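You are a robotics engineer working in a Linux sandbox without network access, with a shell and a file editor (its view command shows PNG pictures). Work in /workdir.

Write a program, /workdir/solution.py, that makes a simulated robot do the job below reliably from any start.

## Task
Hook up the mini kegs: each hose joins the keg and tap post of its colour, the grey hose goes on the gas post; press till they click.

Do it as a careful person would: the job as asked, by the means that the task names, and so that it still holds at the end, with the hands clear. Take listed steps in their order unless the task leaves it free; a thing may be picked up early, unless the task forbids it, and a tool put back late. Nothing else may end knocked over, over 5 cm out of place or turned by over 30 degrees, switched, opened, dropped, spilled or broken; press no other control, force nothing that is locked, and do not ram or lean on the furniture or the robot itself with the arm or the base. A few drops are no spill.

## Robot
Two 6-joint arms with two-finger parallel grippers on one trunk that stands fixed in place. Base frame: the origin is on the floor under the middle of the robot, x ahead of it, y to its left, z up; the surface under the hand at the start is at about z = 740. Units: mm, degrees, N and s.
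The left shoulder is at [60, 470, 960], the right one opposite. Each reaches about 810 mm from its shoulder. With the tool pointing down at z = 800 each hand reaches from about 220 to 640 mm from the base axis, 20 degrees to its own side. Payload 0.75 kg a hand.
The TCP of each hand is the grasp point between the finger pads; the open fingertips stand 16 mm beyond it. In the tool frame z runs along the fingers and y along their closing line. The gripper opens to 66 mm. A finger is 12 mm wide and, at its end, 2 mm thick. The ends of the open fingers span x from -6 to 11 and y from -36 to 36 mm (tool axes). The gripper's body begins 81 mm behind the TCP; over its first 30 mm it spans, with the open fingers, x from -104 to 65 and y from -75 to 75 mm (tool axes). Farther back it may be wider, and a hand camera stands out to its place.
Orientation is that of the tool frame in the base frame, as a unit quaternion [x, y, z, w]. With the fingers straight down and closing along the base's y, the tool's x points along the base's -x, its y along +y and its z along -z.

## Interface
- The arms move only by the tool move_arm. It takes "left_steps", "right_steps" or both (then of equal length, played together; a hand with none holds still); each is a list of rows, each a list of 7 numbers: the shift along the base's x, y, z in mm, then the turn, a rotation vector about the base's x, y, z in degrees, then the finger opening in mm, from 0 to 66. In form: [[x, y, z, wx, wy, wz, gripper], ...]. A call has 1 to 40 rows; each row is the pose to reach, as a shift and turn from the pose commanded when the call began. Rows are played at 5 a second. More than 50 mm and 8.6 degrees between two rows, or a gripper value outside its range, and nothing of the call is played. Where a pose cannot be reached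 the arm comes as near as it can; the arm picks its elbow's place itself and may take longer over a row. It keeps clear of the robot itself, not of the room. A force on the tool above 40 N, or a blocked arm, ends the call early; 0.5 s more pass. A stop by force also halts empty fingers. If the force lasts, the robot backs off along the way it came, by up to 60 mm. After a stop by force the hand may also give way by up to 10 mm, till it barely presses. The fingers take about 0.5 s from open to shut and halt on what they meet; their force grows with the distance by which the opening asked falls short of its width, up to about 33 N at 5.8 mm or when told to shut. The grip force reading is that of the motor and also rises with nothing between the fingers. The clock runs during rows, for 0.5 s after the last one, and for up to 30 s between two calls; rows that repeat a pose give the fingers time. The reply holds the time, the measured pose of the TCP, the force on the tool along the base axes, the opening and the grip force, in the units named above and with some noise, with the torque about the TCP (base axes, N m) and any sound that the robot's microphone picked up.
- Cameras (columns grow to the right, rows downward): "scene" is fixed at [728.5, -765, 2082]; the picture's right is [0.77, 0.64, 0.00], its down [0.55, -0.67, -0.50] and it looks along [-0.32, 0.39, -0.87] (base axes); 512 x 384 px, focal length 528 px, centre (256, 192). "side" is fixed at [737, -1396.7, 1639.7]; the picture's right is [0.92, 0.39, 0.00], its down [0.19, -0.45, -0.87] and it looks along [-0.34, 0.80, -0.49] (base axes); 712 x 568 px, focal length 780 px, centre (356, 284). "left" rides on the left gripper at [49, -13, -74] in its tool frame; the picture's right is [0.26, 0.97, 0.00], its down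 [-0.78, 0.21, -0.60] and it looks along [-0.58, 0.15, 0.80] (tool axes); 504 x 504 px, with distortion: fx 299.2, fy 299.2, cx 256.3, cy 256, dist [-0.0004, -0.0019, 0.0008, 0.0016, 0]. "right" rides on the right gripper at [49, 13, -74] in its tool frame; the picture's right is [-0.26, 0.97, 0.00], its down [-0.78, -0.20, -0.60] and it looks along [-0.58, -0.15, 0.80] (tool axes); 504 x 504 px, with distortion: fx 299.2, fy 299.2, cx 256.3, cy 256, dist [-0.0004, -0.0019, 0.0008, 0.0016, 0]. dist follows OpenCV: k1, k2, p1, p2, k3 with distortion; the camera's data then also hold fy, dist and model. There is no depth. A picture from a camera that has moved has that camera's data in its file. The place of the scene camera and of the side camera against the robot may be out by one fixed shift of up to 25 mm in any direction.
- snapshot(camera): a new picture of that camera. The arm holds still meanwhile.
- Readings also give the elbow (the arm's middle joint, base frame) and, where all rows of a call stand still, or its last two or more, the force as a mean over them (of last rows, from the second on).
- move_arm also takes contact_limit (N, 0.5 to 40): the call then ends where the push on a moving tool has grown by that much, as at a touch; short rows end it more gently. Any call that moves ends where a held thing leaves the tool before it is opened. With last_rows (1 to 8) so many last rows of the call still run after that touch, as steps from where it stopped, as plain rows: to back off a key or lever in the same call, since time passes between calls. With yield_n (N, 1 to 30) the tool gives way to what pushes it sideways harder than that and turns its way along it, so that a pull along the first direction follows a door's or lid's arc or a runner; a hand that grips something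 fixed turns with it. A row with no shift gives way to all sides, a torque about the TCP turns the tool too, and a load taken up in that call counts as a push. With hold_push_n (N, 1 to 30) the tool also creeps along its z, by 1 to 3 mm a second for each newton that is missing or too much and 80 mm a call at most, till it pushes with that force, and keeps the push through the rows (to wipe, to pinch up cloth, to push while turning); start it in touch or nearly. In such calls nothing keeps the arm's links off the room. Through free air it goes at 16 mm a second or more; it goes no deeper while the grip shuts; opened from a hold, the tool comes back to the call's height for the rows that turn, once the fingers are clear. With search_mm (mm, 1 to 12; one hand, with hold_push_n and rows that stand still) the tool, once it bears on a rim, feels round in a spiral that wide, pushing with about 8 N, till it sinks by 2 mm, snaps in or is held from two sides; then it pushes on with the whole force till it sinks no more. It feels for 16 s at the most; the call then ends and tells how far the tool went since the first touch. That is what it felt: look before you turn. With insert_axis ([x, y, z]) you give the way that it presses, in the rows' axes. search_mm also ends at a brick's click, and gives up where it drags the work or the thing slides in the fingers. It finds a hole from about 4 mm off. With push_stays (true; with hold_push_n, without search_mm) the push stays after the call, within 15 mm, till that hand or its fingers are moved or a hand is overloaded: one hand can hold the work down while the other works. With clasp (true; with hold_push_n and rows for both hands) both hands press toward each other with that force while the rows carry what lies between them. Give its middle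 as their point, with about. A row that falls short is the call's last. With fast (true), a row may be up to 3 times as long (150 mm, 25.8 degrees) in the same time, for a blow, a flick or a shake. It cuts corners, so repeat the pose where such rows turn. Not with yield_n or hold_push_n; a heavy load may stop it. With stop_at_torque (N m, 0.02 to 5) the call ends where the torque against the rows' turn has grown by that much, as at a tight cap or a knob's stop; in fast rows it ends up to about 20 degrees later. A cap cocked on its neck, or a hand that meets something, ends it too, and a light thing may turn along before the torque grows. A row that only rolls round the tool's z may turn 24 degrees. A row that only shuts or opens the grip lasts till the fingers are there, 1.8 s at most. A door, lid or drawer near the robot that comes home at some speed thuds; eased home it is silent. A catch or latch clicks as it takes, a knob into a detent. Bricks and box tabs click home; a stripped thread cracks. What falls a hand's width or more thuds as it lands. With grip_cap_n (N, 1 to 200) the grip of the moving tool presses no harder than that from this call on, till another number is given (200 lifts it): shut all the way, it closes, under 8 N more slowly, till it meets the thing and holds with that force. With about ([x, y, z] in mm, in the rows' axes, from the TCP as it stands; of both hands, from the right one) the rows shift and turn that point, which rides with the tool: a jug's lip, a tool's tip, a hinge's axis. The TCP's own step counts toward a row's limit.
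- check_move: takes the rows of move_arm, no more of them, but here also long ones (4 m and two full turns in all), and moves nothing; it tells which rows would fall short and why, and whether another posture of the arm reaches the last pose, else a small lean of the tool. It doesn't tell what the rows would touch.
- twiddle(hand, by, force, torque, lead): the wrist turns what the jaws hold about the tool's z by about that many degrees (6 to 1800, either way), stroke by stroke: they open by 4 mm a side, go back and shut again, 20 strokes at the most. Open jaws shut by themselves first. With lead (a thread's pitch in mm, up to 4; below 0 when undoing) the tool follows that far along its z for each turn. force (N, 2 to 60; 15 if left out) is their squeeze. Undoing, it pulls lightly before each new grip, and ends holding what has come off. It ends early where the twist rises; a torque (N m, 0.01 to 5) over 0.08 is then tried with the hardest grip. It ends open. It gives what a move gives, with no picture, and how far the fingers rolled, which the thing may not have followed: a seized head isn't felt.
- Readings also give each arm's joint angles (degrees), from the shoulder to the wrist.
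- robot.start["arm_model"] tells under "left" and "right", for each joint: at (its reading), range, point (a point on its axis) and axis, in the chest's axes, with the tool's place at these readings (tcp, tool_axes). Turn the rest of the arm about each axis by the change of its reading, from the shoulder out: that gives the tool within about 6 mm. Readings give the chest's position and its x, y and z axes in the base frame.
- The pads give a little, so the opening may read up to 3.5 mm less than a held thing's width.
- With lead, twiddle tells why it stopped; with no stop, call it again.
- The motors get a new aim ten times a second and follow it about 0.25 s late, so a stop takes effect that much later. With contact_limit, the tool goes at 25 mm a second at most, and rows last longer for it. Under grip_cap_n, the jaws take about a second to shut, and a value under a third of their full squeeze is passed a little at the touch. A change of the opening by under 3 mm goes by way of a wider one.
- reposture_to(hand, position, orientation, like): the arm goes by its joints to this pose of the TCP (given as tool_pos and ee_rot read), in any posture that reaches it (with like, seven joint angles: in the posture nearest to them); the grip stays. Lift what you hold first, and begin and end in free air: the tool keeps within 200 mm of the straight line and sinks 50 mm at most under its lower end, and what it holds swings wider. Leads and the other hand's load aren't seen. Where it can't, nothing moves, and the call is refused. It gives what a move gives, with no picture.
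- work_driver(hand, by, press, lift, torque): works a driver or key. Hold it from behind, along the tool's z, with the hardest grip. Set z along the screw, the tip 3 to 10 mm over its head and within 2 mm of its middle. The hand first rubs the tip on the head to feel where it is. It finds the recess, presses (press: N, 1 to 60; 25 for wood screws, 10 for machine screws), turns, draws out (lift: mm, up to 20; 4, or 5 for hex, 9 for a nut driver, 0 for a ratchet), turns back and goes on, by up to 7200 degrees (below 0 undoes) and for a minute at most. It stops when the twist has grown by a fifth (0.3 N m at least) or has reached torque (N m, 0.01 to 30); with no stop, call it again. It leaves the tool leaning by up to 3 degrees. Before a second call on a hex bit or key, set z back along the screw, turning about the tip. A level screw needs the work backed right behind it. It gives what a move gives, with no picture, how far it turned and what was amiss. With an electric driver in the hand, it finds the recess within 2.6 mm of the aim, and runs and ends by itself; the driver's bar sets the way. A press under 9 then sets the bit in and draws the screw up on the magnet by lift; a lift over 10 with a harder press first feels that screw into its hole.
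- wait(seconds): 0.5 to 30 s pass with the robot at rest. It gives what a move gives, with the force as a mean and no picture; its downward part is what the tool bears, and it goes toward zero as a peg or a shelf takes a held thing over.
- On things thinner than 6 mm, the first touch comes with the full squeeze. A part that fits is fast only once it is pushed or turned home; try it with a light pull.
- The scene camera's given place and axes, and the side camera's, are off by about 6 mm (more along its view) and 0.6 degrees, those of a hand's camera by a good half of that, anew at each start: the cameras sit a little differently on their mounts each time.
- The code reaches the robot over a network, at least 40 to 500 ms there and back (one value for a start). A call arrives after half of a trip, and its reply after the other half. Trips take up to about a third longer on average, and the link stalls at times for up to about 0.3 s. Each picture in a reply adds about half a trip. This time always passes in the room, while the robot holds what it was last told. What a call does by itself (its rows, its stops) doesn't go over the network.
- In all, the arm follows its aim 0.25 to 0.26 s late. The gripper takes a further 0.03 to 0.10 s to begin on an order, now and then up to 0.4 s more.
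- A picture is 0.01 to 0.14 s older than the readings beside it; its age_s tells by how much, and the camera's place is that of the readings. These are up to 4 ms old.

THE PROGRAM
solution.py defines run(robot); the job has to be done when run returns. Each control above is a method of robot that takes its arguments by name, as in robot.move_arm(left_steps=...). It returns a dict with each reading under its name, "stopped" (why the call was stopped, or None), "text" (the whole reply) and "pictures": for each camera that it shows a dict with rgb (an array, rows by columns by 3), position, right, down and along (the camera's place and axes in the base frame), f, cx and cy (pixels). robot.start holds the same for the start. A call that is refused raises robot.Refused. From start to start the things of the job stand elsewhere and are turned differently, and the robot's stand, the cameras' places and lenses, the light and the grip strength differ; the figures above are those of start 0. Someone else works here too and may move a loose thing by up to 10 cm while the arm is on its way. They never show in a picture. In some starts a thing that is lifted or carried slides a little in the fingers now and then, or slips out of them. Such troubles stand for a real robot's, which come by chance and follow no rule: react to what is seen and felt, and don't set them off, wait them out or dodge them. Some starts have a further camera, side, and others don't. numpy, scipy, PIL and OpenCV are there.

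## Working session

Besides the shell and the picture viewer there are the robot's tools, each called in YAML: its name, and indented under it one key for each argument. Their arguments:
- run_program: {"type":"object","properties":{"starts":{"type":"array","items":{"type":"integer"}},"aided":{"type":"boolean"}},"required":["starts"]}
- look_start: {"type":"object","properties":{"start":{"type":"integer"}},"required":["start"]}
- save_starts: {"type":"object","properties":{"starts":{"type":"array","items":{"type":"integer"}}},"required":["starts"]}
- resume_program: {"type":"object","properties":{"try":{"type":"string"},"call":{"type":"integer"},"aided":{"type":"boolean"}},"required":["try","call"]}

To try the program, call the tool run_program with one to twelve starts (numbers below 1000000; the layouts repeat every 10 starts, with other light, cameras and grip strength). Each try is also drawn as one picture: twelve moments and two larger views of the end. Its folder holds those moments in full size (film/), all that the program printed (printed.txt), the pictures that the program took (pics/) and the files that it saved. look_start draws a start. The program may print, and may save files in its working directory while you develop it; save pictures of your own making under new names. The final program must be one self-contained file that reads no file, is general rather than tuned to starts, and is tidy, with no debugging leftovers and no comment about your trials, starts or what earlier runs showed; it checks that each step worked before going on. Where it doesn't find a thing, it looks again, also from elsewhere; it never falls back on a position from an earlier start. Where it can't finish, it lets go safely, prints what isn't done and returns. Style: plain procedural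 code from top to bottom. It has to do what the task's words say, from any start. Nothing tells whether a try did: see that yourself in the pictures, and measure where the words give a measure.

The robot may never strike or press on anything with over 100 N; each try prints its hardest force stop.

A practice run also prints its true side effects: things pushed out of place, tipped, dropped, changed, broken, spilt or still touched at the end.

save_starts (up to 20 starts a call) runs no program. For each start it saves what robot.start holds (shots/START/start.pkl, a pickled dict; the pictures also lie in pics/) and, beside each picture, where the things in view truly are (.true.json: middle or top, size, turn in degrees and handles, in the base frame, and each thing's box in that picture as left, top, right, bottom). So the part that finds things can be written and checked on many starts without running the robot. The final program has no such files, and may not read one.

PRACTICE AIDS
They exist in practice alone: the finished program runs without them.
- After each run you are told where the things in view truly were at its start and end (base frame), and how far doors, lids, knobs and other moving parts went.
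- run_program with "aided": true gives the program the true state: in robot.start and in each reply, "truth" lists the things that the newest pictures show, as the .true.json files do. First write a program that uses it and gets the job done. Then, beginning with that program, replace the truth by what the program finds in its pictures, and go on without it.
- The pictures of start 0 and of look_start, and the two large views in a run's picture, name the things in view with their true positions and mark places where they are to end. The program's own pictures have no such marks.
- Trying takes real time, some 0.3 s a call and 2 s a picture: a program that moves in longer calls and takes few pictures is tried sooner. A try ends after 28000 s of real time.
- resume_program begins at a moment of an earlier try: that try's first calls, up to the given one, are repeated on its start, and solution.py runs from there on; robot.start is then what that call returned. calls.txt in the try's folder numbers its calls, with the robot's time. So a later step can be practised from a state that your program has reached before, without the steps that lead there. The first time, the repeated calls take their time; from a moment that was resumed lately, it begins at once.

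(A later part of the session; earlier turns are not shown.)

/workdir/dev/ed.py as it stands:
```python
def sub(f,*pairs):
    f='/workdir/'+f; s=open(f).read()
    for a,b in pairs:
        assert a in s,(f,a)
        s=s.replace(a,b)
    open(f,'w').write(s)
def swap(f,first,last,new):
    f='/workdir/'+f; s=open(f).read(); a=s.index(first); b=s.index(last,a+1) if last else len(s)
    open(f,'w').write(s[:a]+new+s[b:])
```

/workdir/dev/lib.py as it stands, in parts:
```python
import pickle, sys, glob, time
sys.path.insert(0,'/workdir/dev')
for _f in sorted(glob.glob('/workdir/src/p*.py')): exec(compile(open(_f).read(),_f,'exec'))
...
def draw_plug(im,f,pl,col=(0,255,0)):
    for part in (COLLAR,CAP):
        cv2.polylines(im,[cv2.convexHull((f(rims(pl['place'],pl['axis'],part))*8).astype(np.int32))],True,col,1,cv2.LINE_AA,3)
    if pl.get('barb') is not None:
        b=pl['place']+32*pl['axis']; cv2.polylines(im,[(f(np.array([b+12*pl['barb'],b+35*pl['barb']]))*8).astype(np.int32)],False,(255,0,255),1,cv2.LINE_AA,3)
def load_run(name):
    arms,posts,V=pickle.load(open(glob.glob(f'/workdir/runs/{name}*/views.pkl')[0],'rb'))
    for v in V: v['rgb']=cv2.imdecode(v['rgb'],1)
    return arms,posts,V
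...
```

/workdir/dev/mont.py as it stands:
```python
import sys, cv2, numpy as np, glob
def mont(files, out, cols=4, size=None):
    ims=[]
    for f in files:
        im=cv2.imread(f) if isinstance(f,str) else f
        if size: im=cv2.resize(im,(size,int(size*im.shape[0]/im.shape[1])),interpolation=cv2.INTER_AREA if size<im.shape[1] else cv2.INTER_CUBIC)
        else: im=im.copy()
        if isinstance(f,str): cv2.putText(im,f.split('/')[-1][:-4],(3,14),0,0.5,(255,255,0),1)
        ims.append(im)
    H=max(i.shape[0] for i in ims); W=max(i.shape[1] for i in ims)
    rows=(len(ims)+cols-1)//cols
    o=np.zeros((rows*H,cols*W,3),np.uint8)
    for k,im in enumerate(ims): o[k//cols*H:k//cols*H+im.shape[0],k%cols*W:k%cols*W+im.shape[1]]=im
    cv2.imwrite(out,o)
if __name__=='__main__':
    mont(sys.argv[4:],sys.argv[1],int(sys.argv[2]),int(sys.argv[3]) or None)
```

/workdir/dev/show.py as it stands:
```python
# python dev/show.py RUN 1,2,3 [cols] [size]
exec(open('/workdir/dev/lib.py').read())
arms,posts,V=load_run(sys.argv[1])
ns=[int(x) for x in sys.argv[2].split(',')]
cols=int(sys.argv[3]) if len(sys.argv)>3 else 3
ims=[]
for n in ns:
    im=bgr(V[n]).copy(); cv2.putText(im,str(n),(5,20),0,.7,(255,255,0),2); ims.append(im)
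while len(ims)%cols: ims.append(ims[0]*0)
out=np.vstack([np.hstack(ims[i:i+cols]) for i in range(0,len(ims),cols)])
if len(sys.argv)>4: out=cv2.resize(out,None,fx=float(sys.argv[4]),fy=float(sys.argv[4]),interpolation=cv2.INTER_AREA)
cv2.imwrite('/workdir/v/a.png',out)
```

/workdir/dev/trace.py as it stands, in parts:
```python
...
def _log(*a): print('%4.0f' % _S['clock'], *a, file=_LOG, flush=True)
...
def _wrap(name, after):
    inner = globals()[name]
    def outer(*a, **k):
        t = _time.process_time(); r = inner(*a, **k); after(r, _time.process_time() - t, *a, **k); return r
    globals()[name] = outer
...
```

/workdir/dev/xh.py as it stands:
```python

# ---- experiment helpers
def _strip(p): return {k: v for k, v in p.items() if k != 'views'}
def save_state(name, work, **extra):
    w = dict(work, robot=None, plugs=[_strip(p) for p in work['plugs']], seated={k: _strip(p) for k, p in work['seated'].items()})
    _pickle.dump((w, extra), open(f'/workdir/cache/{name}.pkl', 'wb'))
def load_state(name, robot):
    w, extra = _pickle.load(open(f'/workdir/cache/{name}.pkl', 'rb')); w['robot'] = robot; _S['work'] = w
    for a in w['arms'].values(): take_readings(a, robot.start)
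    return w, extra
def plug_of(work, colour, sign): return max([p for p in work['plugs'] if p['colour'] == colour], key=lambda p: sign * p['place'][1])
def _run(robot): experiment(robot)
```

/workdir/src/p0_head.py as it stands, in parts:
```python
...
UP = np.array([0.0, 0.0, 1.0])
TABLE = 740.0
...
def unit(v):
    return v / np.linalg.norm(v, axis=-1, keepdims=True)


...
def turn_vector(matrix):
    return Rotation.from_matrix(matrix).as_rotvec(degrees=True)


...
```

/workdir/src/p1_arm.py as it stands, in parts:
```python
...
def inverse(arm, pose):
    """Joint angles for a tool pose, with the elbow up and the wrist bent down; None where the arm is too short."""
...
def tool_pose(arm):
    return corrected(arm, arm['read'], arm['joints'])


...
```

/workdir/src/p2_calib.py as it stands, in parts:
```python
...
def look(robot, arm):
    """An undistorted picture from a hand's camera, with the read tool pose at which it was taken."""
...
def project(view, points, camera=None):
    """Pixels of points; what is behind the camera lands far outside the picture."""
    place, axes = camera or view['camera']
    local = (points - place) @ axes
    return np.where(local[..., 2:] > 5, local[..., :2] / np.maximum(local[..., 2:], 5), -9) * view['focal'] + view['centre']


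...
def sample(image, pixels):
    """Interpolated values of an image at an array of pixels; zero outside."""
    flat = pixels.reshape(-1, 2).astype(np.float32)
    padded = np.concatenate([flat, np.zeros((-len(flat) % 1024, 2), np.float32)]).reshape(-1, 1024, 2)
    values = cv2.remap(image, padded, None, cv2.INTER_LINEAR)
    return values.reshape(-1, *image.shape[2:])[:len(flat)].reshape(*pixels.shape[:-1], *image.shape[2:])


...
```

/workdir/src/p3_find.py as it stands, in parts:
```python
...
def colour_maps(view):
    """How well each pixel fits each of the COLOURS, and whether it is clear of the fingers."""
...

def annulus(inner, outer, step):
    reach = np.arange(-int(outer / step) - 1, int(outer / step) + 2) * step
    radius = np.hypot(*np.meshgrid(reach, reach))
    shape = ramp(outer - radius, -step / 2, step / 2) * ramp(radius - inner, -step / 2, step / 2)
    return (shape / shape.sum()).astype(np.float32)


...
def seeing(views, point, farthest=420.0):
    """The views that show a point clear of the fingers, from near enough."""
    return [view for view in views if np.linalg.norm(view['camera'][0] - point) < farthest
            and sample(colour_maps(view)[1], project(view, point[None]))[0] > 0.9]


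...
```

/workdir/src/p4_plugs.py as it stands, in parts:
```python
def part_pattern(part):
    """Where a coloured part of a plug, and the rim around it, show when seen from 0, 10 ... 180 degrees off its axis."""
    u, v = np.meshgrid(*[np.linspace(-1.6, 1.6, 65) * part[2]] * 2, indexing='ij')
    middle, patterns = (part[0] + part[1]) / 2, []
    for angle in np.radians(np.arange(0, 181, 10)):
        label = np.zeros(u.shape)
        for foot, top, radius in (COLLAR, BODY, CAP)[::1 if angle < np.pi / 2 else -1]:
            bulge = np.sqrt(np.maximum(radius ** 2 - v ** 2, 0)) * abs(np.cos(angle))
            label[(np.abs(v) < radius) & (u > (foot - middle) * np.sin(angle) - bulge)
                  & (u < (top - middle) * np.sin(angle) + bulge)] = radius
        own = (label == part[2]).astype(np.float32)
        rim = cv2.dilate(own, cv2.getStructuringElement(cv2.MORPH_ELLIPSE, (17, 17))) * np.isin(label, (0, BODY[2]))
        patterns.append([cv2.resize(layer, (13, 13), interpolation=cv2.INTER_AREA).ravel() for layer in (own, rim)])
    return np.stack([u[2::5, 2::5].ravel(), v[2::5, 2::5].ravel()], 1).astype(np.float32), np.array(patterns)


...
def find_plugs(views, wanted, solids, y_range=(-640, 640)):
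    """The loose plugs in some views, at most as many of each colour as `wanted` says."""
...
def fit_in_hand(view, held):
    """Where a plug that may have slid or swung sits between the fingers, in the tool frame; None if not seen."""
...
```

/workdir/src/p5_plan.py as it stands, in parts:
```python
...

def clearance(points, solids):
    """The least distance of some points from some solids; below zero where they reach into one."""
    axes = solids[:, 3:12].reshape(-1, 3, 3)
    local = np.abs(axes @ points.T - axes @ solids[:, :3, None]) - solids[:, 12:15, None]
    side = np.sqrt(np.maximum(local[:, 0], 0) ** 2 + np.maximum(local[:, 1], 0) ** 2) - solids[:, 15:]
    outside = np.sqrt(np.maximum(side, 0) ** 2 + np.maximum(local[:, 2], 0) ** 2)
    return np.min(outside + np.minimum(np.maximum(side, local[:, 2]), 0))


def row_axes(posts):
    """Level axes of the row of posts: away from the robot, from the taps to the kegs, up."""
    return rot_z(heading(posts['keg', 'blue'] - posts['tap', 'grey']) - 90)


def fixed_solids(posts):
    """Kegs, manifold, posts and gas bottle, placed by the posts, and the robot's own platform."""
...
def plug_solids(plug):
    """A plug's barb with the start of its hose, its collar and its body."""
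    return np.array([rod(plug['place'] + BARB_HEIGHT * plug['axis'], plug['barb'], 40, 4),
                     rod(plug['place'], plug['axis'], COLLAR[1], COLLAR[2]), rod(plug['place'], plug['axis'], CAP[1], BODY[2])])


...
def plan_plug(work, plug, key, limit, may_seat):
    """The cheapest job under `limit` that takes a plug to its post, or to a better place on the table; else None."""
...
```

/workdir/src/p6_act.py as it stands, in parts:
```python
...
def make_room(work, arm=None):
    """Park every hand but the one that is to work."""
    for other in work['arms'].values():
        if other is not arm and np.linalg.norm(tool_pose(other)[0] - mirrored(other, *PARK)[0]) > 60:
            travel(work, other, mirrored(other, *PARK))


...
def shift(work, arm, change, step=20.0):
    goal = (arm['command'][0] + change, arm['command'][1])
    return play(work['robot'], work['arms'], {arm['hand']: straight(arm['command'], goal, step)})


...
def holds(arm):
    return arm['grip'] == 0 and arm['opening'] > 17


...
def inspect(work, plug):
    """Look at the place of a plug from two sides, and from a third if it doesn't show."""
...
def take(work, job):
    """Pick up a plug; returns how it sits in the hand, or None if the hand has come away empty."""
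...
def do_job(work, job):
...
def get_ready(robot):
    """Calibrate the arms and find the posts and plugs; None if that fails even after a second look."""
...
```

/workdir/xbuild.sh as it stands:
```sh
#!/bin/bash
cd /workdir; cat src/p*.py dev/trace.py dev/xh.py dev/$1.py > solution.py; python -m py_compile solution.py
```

resume_program:
  try: "018_start100"
  call: 92

```text
start 100: the program ran to its end; ended at 167 s after 25 calls; force stops 0; side effects: none; picture: runs/019_start100/film.png
truly, at the start (base frame, mm): yellow hose middle [305.0, -104.0, 753.0]; yellow hose plug middle [301.0, 207.0, 763.0], turned -25.0 degrees; yellow hose plug middle [304.0, -352.0, 763.0], turned 31.0 degrees; red hose middle [299.0, 1.0, 757.0]; red hose plug middle [313.0, 250.0, 762.0], turned -124.0 degrees; red hose plug middle [320.0, -308.0, 763.0], turned 160.0 degrees; blue hose middle [407.0, -65.0, 752.0]; blue hose plug middle [379.0, 185.0, 762.0], turned 120.0 degrees; blue hose plug middle [377.0, -372.0, 764.0], turned 159.0 degrees; grey gas hose middle [432.0, -476.0, 806.0]; grey hose plug middle [347.0, -365.0, 766.0], turned 57.0 degrees
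truly, at the end (base frame, mm): yellow hose middle [343.0, -69.0, 828.0]; yellow hose plug middle [481.0, 93.0, 945.0], turned -132.0 degrees; yellow hose plug middle [282.0, -300.0, 758.0], turned 79.0 degrees; red hose middle [253.0, 47.0, 752.0]; red hose plug middle [316.0, 253.0, 762.0], turned -159.0 degrees; red hose plug middle [296.0, -250.0, 766.0], turned 163.0 degrees; blue hose middle [407.0, -65.0, 752.0]; blue hose plug middle [379.0, 185.0, 762.0], turned 120.0 degrees; blue hose plug middle [377.0, -372.0, 764.0], turned 159.0 degrees; grey gas hose middle [432.0, -476.0, 806.0]; grey hose plug middle [347.0, -365.0, 766.0], turned 57.0 degrees
```

```bash
cd /workdir && cut -c1-220 runs/019_start100/dbg.txt; python dev/show.py 019 0,1,2 3; cat runs/019_start100/calls.txt | tail -30 | head -8
```

```text
   0 (array([ 321.9, -269.4,  829.6]), array([[-0.6, -0.8, -0. ],
       [-0.8,  0.6,  0. ],
       [ 0. ,  0. , -1. ]])) {'colour': 'red', 'axis': array([-0.,  0., -1.]), 'barb': array([-1., -0.,  0.]), 'width': 23.0, 'place': array([ 2.6, -0.1, 31.6]), 'quality': np.float64(0.8392857142857143)}
 148 0 [ 305.9 -356.1  884.2] [ 1.7 -0.1  0.9] [ 5.5  3.1 -1.3] 0.0 479
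 149 1 [ 302.  -370.7  885.3] [ 2.6  0.1 -0.3] [ 5.9  2.7 -1.4] 0.0 494
 151 2 [ 301.1 -385.2  885.1] [ 0.5  0.1 -0.1] [ 5.7  1.2 -2.4] 0.0 508
 152 3 [ 297.  -399.   885.6] [ 1.8 -0.5 -0.6] [ 5.   1.3 -1. ] 0.0 522
 154 4 [ 294. -414.  885.] [ 1.8  0.2 -0. ] [ 6.5  1.5 -0.5] 0.0 537
 155 5 [ 292.2 -428.   886.1] [ 0.8 -0.2 -1.2] [ 5.7  1.7 -2.8] 0.0 551
 157 6 [ 288.5 -441.1  886.3] [ 1.5 -1.4 -1.4] [ 6.5  1.1 -2.9] 0.0 564
 158 7 [ 285.8 -456.4  886. ] [ 1.3 -0.4 -1.1] [ 7.   0.4 -2.8] 0.0 580
 159 8 [ 283.8 -470.8  885.8] [ 0.6 -0.4 -0.9] [ 5.6 -0.4 -2.5] 0.0 594
 161 9 [ 280.2 -485.6  887.1] [ 1.3  0.2 -2.2] [ 7.4 -0.4 -2.5] 0.0 609
 162 10 [ 276.8 -500.4  887.6] [ 2.   0.7 -2.7] [ 6.6 -0.8 -1.7] 0.0 624
 164 11 [ 273.9 -513.2  887.2] [ 2.1 -0.9 -2.3] [ 4.9 -0.9 -1.5] 0.0 637
 165 12 [ 269.2 -527.7  887.4] [ 4.2 -0.5 -2.4] [-2.4  1.6 -1.8] 0.0 652
 166 13 [ 266.3 -541.8  886.4] [ 4.4 -0.8 -1.4] [-5.6  2.1  0.4] 0.0 666
 166 END real 175s pics 9 seated 1
88 139.8 s move_arm
89 140.6 s move_arm
90 142.1 s move_arm
91 143.6 s move_arm
92 143.6 s snapshot
93 145.0 s move_arm
94 145.2 s snapshot
95 146.7 s move_arm
```

View /workdir/v/a.png

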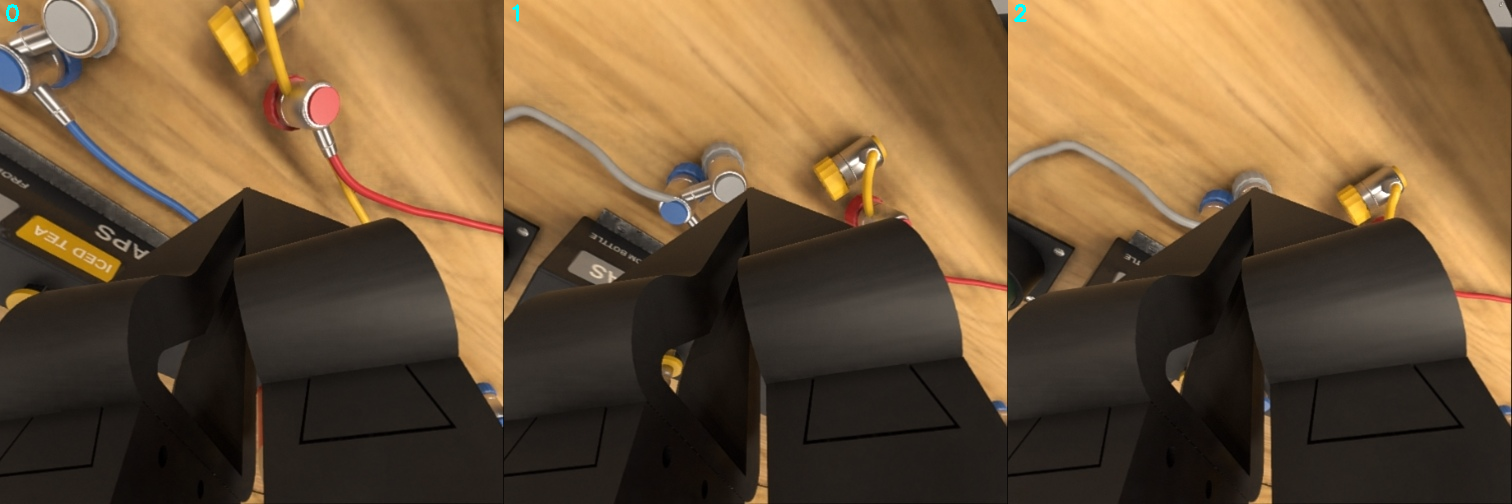

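```bash
cd /workdir && cat > dev/x2.py <<'E'
def experiment(robot):
    work = get_ready(robot)
    def more(r, t, robot, arms, paths, **k):
        if _S.get('press'):
            a, p = _S['press']
            _log('   ', 'cmd-read', a['command'][0] - a['read'][0], turn_vector(a['command'][1] @ a['read'][1].T), 'dq', inverse(a, a['command']) - a['joints'], 'at', tool_pose(a)[0] - p[0], turn_vector(tool_pose(a)[1] @ p[1].T), 'F', a['force'], 'T', 10 * np.array(r[a['hand'] + '_torque']), r.get('heard'))
    _wrap('play', more)
    job = plan_plug(work, plug_of(work, 'yellow', 1), ('keg', 'yellow'), 60, True)
    do_job(work, job)
    _log(job['arm']['joints'])
    inspect(work, plug_of(work, 'red', -1))
    job = plan_plug(work, plug_of(work, 'red', -1), ('tap', 'red'), 60, True)
    make_room(work, job['arm'])
    held = take(work, job); arm = job['arm']
    held = fit_in_hand(look(robot, arm), held) or held
    shift(work, arm, 50 * UP)
    look(robot, arm)
    post = work['posts']['keg', 'yellow']
    way = unit((tool_pose(arm)[0] - post) * [1, 1, 0] + [100, 0, 0])
    shift(work, arm, 100 * way)
    for k in range(14):
        r = shift(work, arm, 15 * way, 5.0)
        _log(k, tool_pose(arm)[0], arm['command'][0] - arm['read'][0], arm['force'], arm['opening'], '%.0f' % np.linalg.norm(tool_pose(arm)[0] - post))
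        if k % 2: look(robot, arm)
        if r['stopped'] or arm['force'] @ way < -20 or not holds(arm): break
    look(robot, arm)
E
./xbuild.sh x2
```

```text
(no output)
```

run_program:
  starts: [110]

```text
start 110: the program ran to its end; ended at 161 s after 88 calls; force stops 0; side effects: keg hose red b is still touched; picture: runs/020_start110/film.png
truly, at the start (base frame, mm): yellow hose middle [305.0, -104.0, 753.0]; yellow hose plug middle [301.0, 207.0, 763.0], turned -25.0 degrees; yellow hose plug middle [304.0, -352.0, 763.0], turned 31.0 degrees; red hose middle [299.0, 1.0, 757.0]; red hose plug middle [313.0, 250.0, 762.0], turned -124.0 degrees; red hose plug middle [320.0, -308.0, 763.0], turned 160.0 degrees; blue hose middle [407.0, -65.0, 752.0]; blue hose plug middle [379.0, 185.0, 762.0], turned 120.0 degrees; blue hose plug middle [377.0, -372.0, 764.0], turned 159.0 degrees; grey gas hose middle [432.0, -476.0, 806.0]; grey hose plug middle [347.0, -365.0, 766.0], turned 57.0 degrees
truly, at the end (base frame, mm): yellow hose middle [338.0, -66.0, 822.0]; yellow hose plug middle [481.0, 93.0, 941.0], turned -131.0 degrees; yellow hose plug middle [265.0, -280.0, 759.0], turned 38.0 degrees; red hose middle [245.0, -239.0, 787.0]; red hose plug middle [283.0, 33.0, 764.0], turned -75.0 degrees; red hose plug middle [202.0, -537.0, 867.0], turned 27.0 degrees; blue hose middle [407.0, -65.0, 752.0]; blue hose plug middle [379.0, 185.0, 762.0], turned 120.0 degrees; blue hose plug middle [377.0, -372.0, 764.0], turned 159.0 degrees; grey gas hose middle [432.0, -476.0, 806.0]; grey hose plug middle [347.0, -365.0, 766.0], turned 57.0 degrees
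```

```bash
cd /workdir && cut -c1-220 runs/020_start110/dbg.txt | grep -v -E "PRESS|stock|ready"
```

```text
  79   refit #20 [-0.7  1.5  0.1] q0.84
  84   grip 23.2
  86   hand #21 open23.2 pad[ 1.  -0.7 23.9] lean15 roll0.7 q0.91
  92   hand #22 open23.2 pad[ 1.2 -0.9 23.9] lean15 roll1.0 q0.70
  92   post [ 0.  -0.2  0.6] q0.97
  97     cmd-read [ 1.7 -0.7  3.4] [-0.4  0.  -0.2] dq [-0.2  0.2 -0.8  0.4  0.3 -0.4] at [-0.8  0.4 12.7] [ 0.3 -0.5  0.2] F [0.1 0.6 1.9] T [0.7 1.1 0.3] None
  98     cmd-read [ 0.7 -0.8 -1.5] [-0.2  0.5 -0.1] dq [-0.2  0.3 -0.3  0.6  0.  -0.3] at [0.2 0.4 5. ] [ 0.  -0.9  0. ] F [ 4.5 -4.3  9.9] T [3.3 2.  0.3] None
  99     cmd-read [ -1.7   1.2 -12.9] [ 1.   1.7 -0.2] dq [-0.2  1.4 -0.2  0.6  0.7 -0.4] at [0.3 0.3 4.1] [-0.1 -0.9  0.1] F [-3.7  3.4 11.3] T [-0.7 -2.9 -0.1] None
 100     cmd-read [ -2.9   2.3 -20.1] [1.8 2.5 0.1] dq [-0.1  2.1 -0.2  0.5  1.2 -0.1] at [-0.7  1.   0.5] [ 0.2 -0.6 -0.1] F [ 3.6 -3.1 17.9] T [ 1.8  1.2 -0.1] None
 102     cmd-read [ -4.9   4.  -24.7] [2.3 3.2 0.2] dq [-0.1  2.3  0.1  0.6  1.4 -0.1] at [-0.7  0.9 -3.9] [ 0.5 -0.3 -0.2] F [ 5.3 -4.8 18.9] T [ 1.6  1.7 -0.2] snap
 103     cmd-read [ 1.4 -1.1  7.3] [-0.5 -0.3  0. ] dq [-0.1 -0.2 -1.1  0.2  0.6 -0.1] at [-0.6  0.7 -3.9] [ 0.4 -0.2 -0.1] F [-2.5  1.   0.3] T [-0.7  0.6  0.1] None
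 105     cmd-read [ 4.6 -3.4 25.9] [-2.1 -2.2 -0. ] dq [-0.1 -1.5 -1.8  0.1  0.1 -0.1] at [-0.8  0.7 -3.9] [ 0.4 -0.2 -0.1] F [  0.8  -1.1 -10.6] T [ 1.8  2.4 -0.1] None
 106     cmd-read [ 1.5 -1.2  7.3] [-0.5 -0.3  0. ] dq [-0.1 -0.2 -1.1  0.2  0.5 -0.1] at [-0.7  0.8 -3.9] [ 0.4 -0.2 -0.1] F [ 3.3 -2.4  1.3] T [0.8 2.3 0. ] None
 109 [42.8 35.2 49.1 -3.4 83.5 16.4]
 126   refit #25 [-0.6 -0.4 -0.3] q0.98
 132   grip 29.4
 133   hand #26 open29.4 pad[1.2 0.  5. ] lean-91 roll1.0 q0.93
 139 0 [ 264.  -367.8  875.5] [ 3.   0.3 -0.4] [ 4.   5.1 -3.2] 28.9 508
 140 1 [ 260.4 -381.9  876.1] [ 2.5  0.1 -1. ] [ 5.9  4.5 -2.6] 28.9 522
 142 2 [ 255.8 -396.2  876.6] [ 3.   0.2 -1.6] [ 5.5  4.3 -2.9] 28.9 537
 144 3 [ 252.5 -410.3  877.1] [ 2.2 -0.  -2.1] [ 5.4  4.1 -1.9] 28.9 551
 145 4 [ 248.6 -424.3  876.7] [ 2.  -0.2 -1.8] [ 5.5  3.4 -2.3] 28.9 565
 147 5 [ 244.8 -438.2  876.4] [ 1.7 -0.5 -1.6] [ 5.2  3.5 -1.8] 28.9 579
 149 6 [ 240.4 -452.   877. ] [ 1.9 -0.8 -2.3] [ 5.2  3.9 -2.5] 28.9 594
 150 7 [ 236.3 -466.1  876.8] [ 1.9 -0.8 -2.1] [ 4.9  2.5 -1.8] 28.9 608
 152 8 [ 232.6 -480.5  877.3] [ 1.5 -0.6 -2.7] [ 5.7  1.9 -0.9] 28.9 623
 153 9 [ 228.2 -493.7  877.5] [ 1.8 -1.4 -3. ] [ 4.8  1.4 -0.9] 28.9 637
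 155 10 [ 223.8 -507.9  876.6] [ 2.2 -1.2 -2.2] [ 5.2  1.3 -1.8] 28.9 651
 157 11 [ 220.1 -522.3  876.9] [ 1.9 -0.8 -2.6] [ 5.7  0.3 -0.8] 28.9 666
 159 12 [ 216.3 -536.1  876.9] [ 1.6 -1.  -2.7] [ 5.1  0.4 -2.2] 28.9 680
 160 13 [ 212.9 -549.4  876.7] [ 1.  -1.6 -2.6] [ 4.5  0.9 -0.4] 28.9 694
 160 END real 228s pics 36 seated 1
```

```bash
cd /workdir && grep stock runs/020_start110/dbg.txt | cut -c1-250; python dev/show.py 020 23,24,25,26,27,28 3 0.8
```

```text
  47  stock 2.5s [17, 18, 19] red[318 246 761] t1 b147 m0.50; red[ 314 -315  762] t3 b69 m0.49; yel[304 209 764] t2 b-114 m0.57; yel[ 296 -350  763] t2 b-58 m0.50; blu[375 180 762] t0 b28 m0.58; blu[ 370 -379  764] t8 b69 m0.47; gre[ 338 -365  764] t
 119  stock 1.1s [23, 24] red[ 280 -253  755] t91 b65 m0.67; yel[ 269 -308  753] t95 b-119 m0.58; blu[ 370 -379  763] t7 b68 m0.39; gre[ 338 -366  766] t14 b-38 m0.39 | old 2
```

View /workdir/v/a.png

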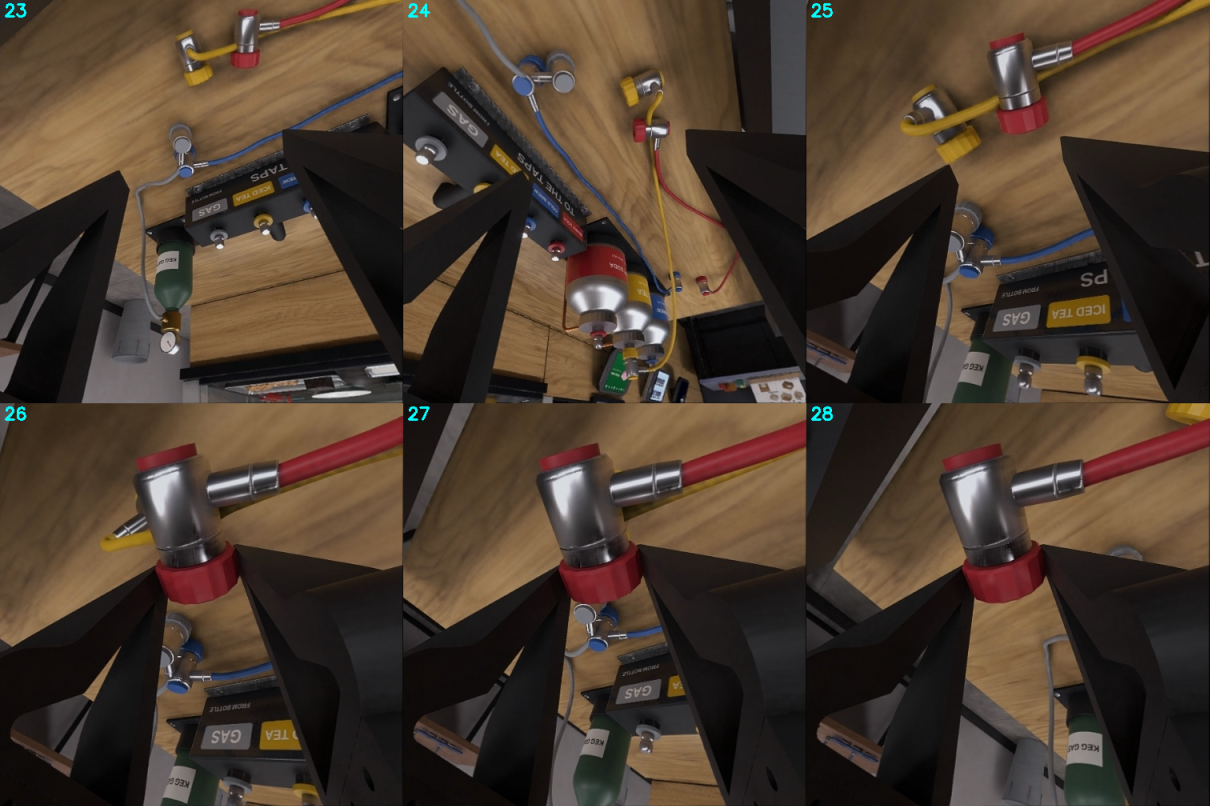

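```bash
cd /workdir && cut -c1-210 runs/016_start100/dbg.txt | sed -n '151,260p' | grep -v -E "post \[|refit" | sed 's/the force on the tool passed its limit at//; s/(the readings are from after the//; s/array//' | cut -c1-170
```

```text
 827   hand #127 open28.7 None
 840   PRESS True [ 1.6 -0.2  2.5]18 [ 1.8 -0.4 -3.1]21 n8
 845     ! ['right'] stopped in row 4 (right hand):  40 N  None (([430.3,  70.2, 953.8]), 65.7)
 845   travel FAILED [ 298.2 -538.5  975. ] [430.3  70.2 953.8]
 847     ! ['right'] stopped in row 6 (right hand):  40 N  None (([429.8,  73.2, 965.4]), 65.6)
 847   travel FAILED [ 260.6 -566.7  975. ] [429.8  73.2 965.4]
 849     ! ['right'] stopped in row 6 (right hand):  40 N  None (([431.9,  72.4, 967.2]), 65.7)
 849   travel FAILED [ 213.7 -601.2  975. ] [431.9  72.4 967.2]
 851     ! ['right'] stopped in row 6 (right hand):  40 N  None (([434.3,  70.3, 973.7]), 65.7)
 851   travel FAILED [ 331.  -513.3  975. ] [434.3  70.3 973.7]
 853     ! ['right'] stopped in row 6 (right hand):  40 N  None (([443.5,  51.7, 974.4]), 65.7)
 853   travel FAILED [ 361.7 -489.3  975. ] [443.5  51.7 974.4]
 861  stock 0.5s [128, 129]  | old 0
 905  stock 2.7s [147, 148, 149] yel[ 411 -358  758] t81 b-114 m0.20; gre[ 315 -312  755] t109 b-56 m0.14 | old 0
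 905 SEARCHED
 905 JOB 0.8s (('tap', 'yellow'), 'right', (7, 70, 15, 0), '', '9.4', 'yel[ 411 -358  758] t81 b-114 m0.20')
 922   grip 28.8
 924   hand #151 open28.7 None
 930   hand #152 open28.7 None
 934     ! ['right'] stopped in row 1 (right hand):  40 N  None (([ 474.2, -309. ,  871.5]), 26.6)
 934   settle off [-1.8 -3.9 -8.9] (1.0, 4)
 935   hand #153 open26.6 None
 940     ! ['right'] stopped in row 1 (right hand):  42 N  None (([ 477. , -311.9,  871.2]), 26.6)
 940   settle off [-4.5 -0.9 -8.6] (1.0, 4)
 942   hand #154 open26.6 None
 947   settle off [-4.3  0.9 -7.5] (1.0, 4)
 948   hand #155 open26.6 None
 950     ! ['right'] stopped in row 2 (right hand):  40 N  None (([ 471.7, -312.4,  870.8]), 26.5)
 950   settle off [ 0.8 -0.5 -8.2] (1.0, 4)
 959   travel FAILED [ 351.6 -213.   824.1] [ 370.8 -244.9  825.9]
 962   put down yel[ 365 -237  818] t91 b38 m0.00
 970  stock 0.5s [156, 157] yel[ 409 -309  752] t86 b-69 m0.29 | old 1
 970 JOB 0.2s (('tap', 'yellow'), 'right', (25, 58, 0, 0), '', '4.5', 'yel[ 409 -309  752] t86 b-69 m0.29')
 978   take FAILED
 989  stock 0.7s [159, 160] yel[ 411 -307  754] t94 b-87 m0.39; gre[ 366 -308  755] t95 b15 m0.31 | old 0
 989 JOB 0.4s (('tap', 'yellow'), 'right', (8, -55, 195, 0), '', '6.5', 'yel[ 411 -307  754] t94 b-87 m0.39')
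 999   settle off [-1.1 -3.4 -3. ] (1.5, 1.2)
1002   take FAILED
1009  stock 0.5s [162, 163] yel[ 437 -312  760] t76 b131 m0.37; gre[ 363 -311  754] t94 b159 m0.29 | old 0
1009 JOB 1.7s (('tap', 'grey'), 'right', (25, 58, 0, 0), 'STAND', '8.0', 'gre[ 363 -311  754] t94 b159 m0.29')
1022   settle off [-0.9 -2.9 -0.5] (1.5, 1.2)
1023     ! ['right'] stopped in row 1 (right hand):  92 N  None (([ 364.3, -299.5,  759. ]), 48.6)
1023   grip 48.6
1026   take FAILED
1035  stock 1.3s [165, 166] yel[ 410 -327  752] t90 b-97 m0.20; gre[ 363 -355  752] t97 b-15 m0.20 | old 0
1035 JOB 0.5s (('tap', 'yellow'), 'right', (8, 55, 0, 0), '', '9.2', 'yel[ 410 -327  752] t90 b-97 m0.20')
1045   take FAILED
1055  stock 0.6s [168, 169] yel[ 410 -326  754] t95 b-92 m0.36; gre[ 359 -324  763] t68 b-97 m0.17 | old 0
1055 JOB 0.6s (('tap', 'yellow'), 'right', (8, -55, 195, 0), '', '9.3', 'yel[ 410 -326  754] t95 b-92 m0.36')
1066   settle off [-0.2 -2.8 -2.6] (1.5, 1.2)
1068   grip 30.0
1069   hand #171 open29.8 None
1077   hand #172 open29.7 pad[-2.1  0.4 19.2] lean-71 roll5.9 q0.49
1080   hand #173 open29.7 pad[ 2.9 -1.6  9.1] lean-51 roll9.9 q0.85
1086   hand #174 open28.6 None
1102   PRESS False [ 1.4 -1.  13.9]4 [ 2.1 -1.1  7.8]11 [ 2.3 -1.2  7.1]20 [ 2.8 -0.6  1.3]22 [ 3.7 -0.9 -2.3]25 [ 4.4 -1.6 -5.3]25 [ 4.6 -1.8 -7.2]29 [ 4.7 -1.9 -7.4]30 
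1103     ! ['right'] stopped in row 4 (right hand):  40 N  None (([ 494.9, -322.5,  843.1]), 25.3)
1103   settle off [-4.2  0.9 32.5] (5, 12)
1105   hand #175 open25.4 None
1116     ! ['right'] stopped in row 1 (right hand):  43 N  None (([ 496. , -322.1,  836.9]), 25.5)
1118   PRESS False [-0.3  0.2 10.6]2 [0.1 1.8 2.9]7 [1.4 2.3 1.5]13 [1.5 2.2 1.3]21 [1.7 2.2 1.1]27 [1.4 2.2 0.8]34 [1.5 2.2 0.7]37 [1.4 2.3 1.5]2 [1.3 2.3 1.7]5 [-0.1  2
1126   hand #176 open25.4 pad[ 7.7 -0.5 -4.9] lean-49 roll11.5 q0.77
1133   put down yel[ 328 -226  757] t85 b-116 m0.00
1141  stock 0.7s [177, 178] yel[ 318 -224  755] t95 b-142 m0.40; gre[ 373 -343  756] t97 b-157 m0.19 | old 0
1141 JOB 0.4s (('tap', 'yellow'), 'right', (8, -55, 195, 0), '', '5.3', 'yel[ 318 -224  755] t95 b-142 m0.40')
1161   grip 33.2
1163   take FAILED
1171  stock 0.6s [180, 181] yel[ 314 -214  756] t94 b-139 m0.40 | old 1
1171 JOB 0.5s (('tap', 'yellow'), 'right', (8, -55, 195, 0), '', '6.6', 'yel[ 314 -214  756] t94 b-139 m0.40')
1183   grip 29.6
1185   hand #183 open29.2 pad[-1.6  0.2 12.4] lean-40 roll-4.3 q0.78
1190   hand #184 open28.7 pad[-1.1  0.1 13. ] lean-40 roll-3.2 q0.53
1203   PRESS True [0.3 0.4 3.6]17 [ 0.5  0.5 -0.4]19 n7
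1207 JOB 0.1s None
1251  stock 3.1s [202, 203, 204] gre[ 366 -346  753] t95 b-146 m0.14 | old 0
1251 SEARCHED
1251 JOB 0.2s (('tap', 'grey'), 'right', (25, 58, 0, 0), '', '3.3', 'gre[ 366 -346  753] t95 b-146 m0.14')
1262   take FAILED
1272  stock 0.5s [206, 207] gre[ 384 -327  753] t109 b-15 m0.14 | old 0
1272 JOB 0.4s (('tap', 'grey'), 'right', (7, -90, 180, 0), 'STAND', '14.6', 'gre[ 384 -327  753] t109 b-15 m0.14')
1278   take FAILED
1287  stock 0.4s [209, 210] gre[ 372 -316  754] t92 b-12 m0.19 | old 0
1287 JOB 0.6s (('tap', 'grey'), 'right', (7, 70, 345, 0), '', '7.5', 'gre[ 372 -316  754] t92 b-12 m0.19')
1298   grip 28.9
1300   hand #212 open28.9 pad[-0.6  0.   7.1] lean70 roll-0.1 q0.65
1307   hand #213 open28.4 pad[-1.1 -0.   8.3] lean69 roll-0.2 q0.55
1319   PRESS True [ 1.5 -0.1  3.4]20 [ 1.4  0.  -0.5]22 n7
1327 END real 1882s pics 214 seated 7
```

```bash
cd /workdir && python dev/show.py 016_start100 127,151,152,171,174,175,164,165,207 3 0.9
```

```text
(no output)
```

View /workdir/v/a.png

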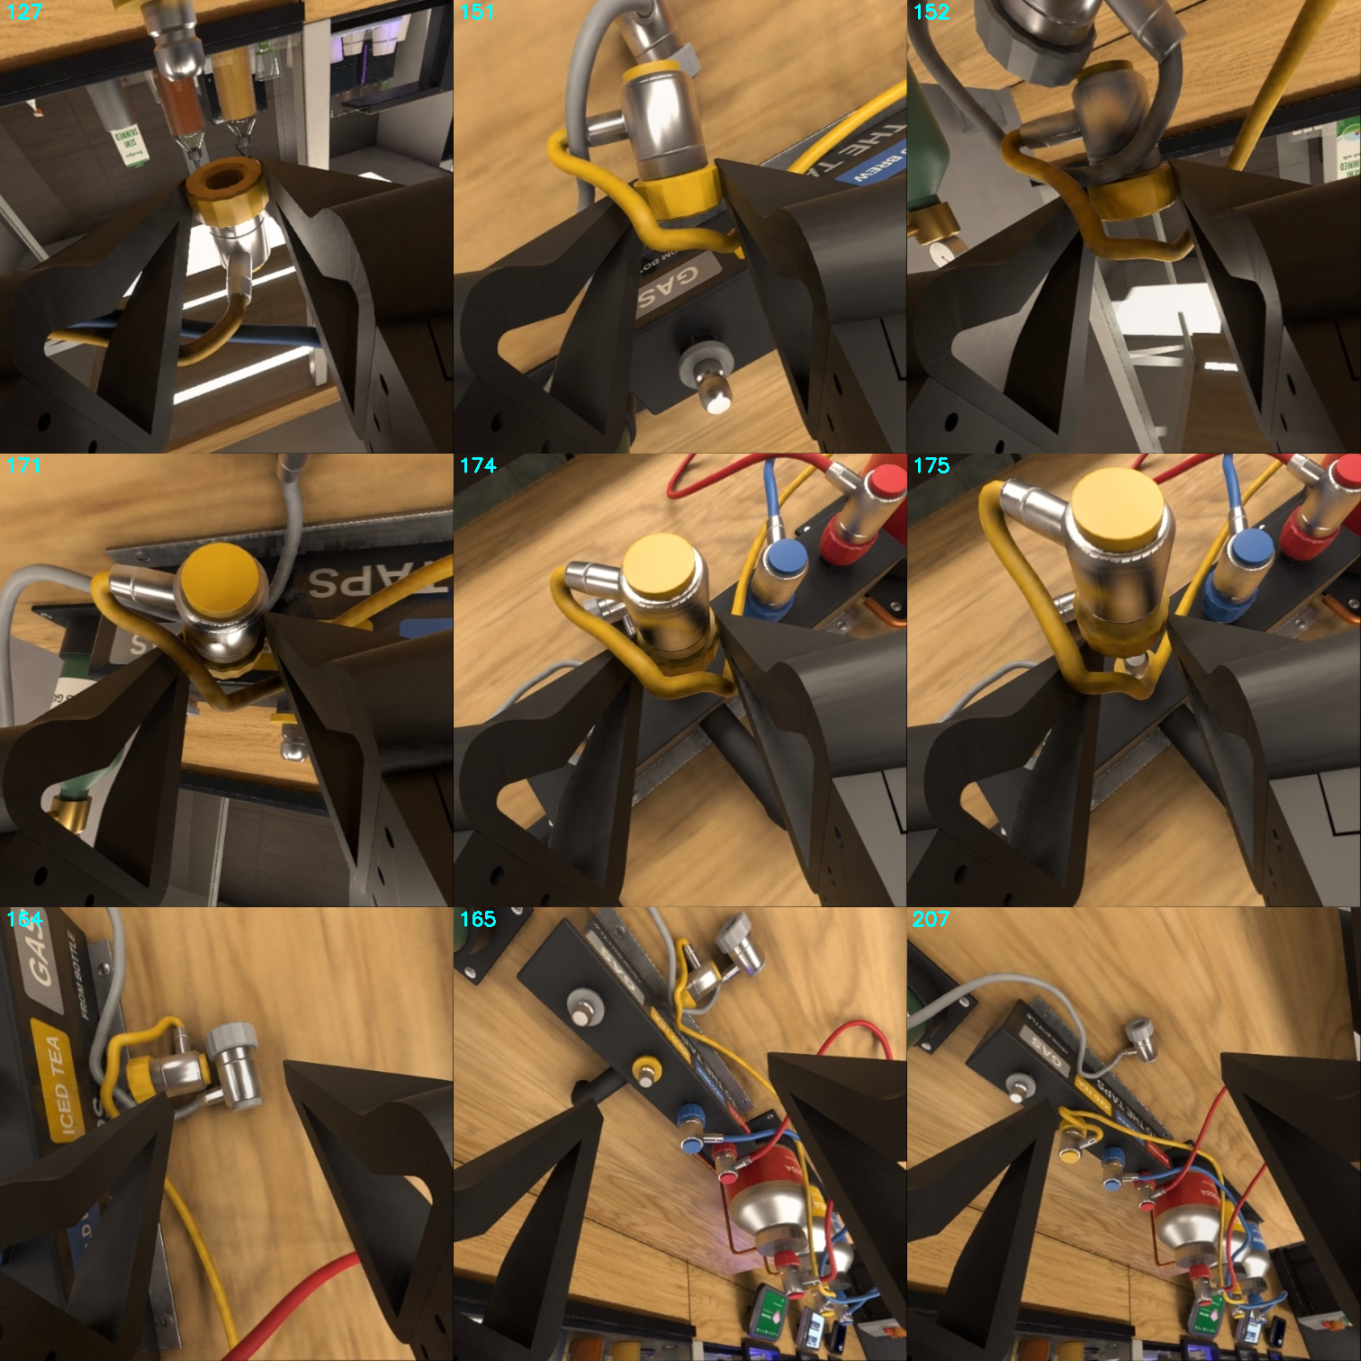

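```bash
cd /workdir && cat >> src/p4_plugs.py <<'E'


def hose_maps(view):
    """How well each pixel fits a hose of each colour: patches too wide for a hose are left out."""
    if 'hoses' not in view:
        maps = cv2.merge(list(colour_maps(view)[0]))
        wide = cv2.morphologyEx(cv2.morphologyEx(maps, cv2.MORPH_CLOSE, np.ones((3, 3))), cv2.MORPH_OPEN, disc(19))
        view['hoses'] = cv2.dilate(maps * (1 - cv2.dilate(wide, disc(7))), disc(3))
    return view['hoses']


def find_hoses(views, low, high, solids, step=3.0):
    """Points within a box at which the views agree on a hose, and the index of each one's colour."""
    grid = np.stack(np.meshgrid(*[np.arange(a, b, step, dtype=np.float32) for a, b in zip(low, high)]), -1).reshape(-1, 3)
    votes, voters = 0.0, 0.0
    for view in views:
        pixels = project(view, grid, [part.astype(np.float32) for part in view['camera']])
        votes, voters = votes + sample(hose_maps(view), pixels), voters + sample(view['clear'], pixels)
    found = np.flatnonzero(votes.max(1) > np.maximum(1.5, 0.72 * voters))
    found = found[clearances(grid[found], solids) > 3]
    return grid[found].astype(float), np.argmax(votes[found], 1)
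E
cat > /tmp/e.py <<'E'
import sys; sys.path.insert(0,'/workdir/dev')
from ed import *
sub('src/p4_plugs.py',("cv2.getStructuringElement(cv2.MORPH_ELLIPSE, (17, 17))","disc(17)"))
sub('src/p3_find.py',("def annulus(","def disc(width):\n    return cv2.getStructuringElement(cv2.MORPH_ELLIPSE, (width, width))\n\n\ndef annulus("))
swap('src/p5_plan.py',"def clearance(","def row_axes",'''def clearances(points, solids):
    """The distance of each point from the nearest of some solids; below zero where it lies within one."""
    axes = solids[:, 3:12].reshape(-1, 3, 3)
    local = np.abs(axes @ points.T - axes @ solids[:, :3, None]) - solids[:, 12:15, None]
    side = np.sqrt(np.maximum(local[:, 0], 0) ** 2 + np.maximum(local[:, 1], 0) ** 2) - solids[:, 15:]
    outside = np.sqrt(np.maximum(side, 0) ** 2 + np.maximum(local[:, 2], 0) ** 2)
    return np.min(outside + np.minimum(np.maximum(side, local[:, 2]), 0), axis=0)


def clearance(points, solids):
    return clearances(points, solids).min()


''')
E
python /tmp/e.py; cat >> dev/lib.py <<'E'
HC=[(40,40,255),(0,220,255),(255,120,30),(200,200,200)]
def cloud(P,C,spot,half=110,k=1.5,plugs=()):
    n=int(2*half*k); top=np.zeros((n,n,3),np.uint8)+30; side=np.zeros((int(150*k),n,3),np.uint8)+50
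    for i in np.argsort(P[:,2]):
        p=P[i]-spot; cv2.circle(top,(int(n/2-p[1]*k),int(n/2-p[0]*k)),2,tuple(c*(.45+.55*min(1,(P[i,2]-TABLE)/70)) for c in HC[C[i]]),-1)
        cv2.circle(side,(int(n/2-p[1]*k),int(side.shape[0]-(P[i,2]-TABLE)*k-3)),2,HC[C[i]],-1)
    for pl in plugs:
        draw_plug(top,lambda Q:n/2-(Q-spot)[...,1::-1]*k,pl); draw_plug(side,lambda Q:np.stack([n/2-(Q-spot)[...,1]*k,side.shape[0]-3-(Q[...,2]-TABLE)*k],-1),pl)
    return np.vstack([top,side])
E
cat > dev/t23.py <<'E'
exec(open('/workdir/dev/lib.py').read())
ims=[]
for run,ns,spot in [('016_start101',[38,39,40],(435,-177)),('016_start101',[58,59,60],(404,-165)),('016_start100',[162,163,164],(400,-311)),('016_start100',range(20),(340,-350)),('016_start103',range(20),(440,-250))]:
    arms,posts,V=load_run(run); W=[V[n] for n in ns]; spot=np.array([*spot,TABLE+22.]); S=fixed_solids(posts)
    pl=find_plugs(W,dict(red=1,yellow=1,blue=1,grey=1),S,(spot[1]-100,spot[1]+100)); W=seeing(W,spot)
    t=time.time(); P,C=find_hoses(W,spot-[100,100,20],spot+[100,100,110],np.concatenate([S,*[plug_solids(p)[1:] for p in pl]])); print(len(W),len(P),time.time()-t)
    ims.append(cloud(P,C,spot,plugs=pl))
cv2.imwrite('v/a.png',np.hstack(ims))
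E
python dev/t23.py
```

```text
3 1950 0.24502825736999512
3 4165 0.2314319610595703
3 6309 0.23845982551574707
6 2521 0.43349480628967285
4 4482 0.3236374855041504
```

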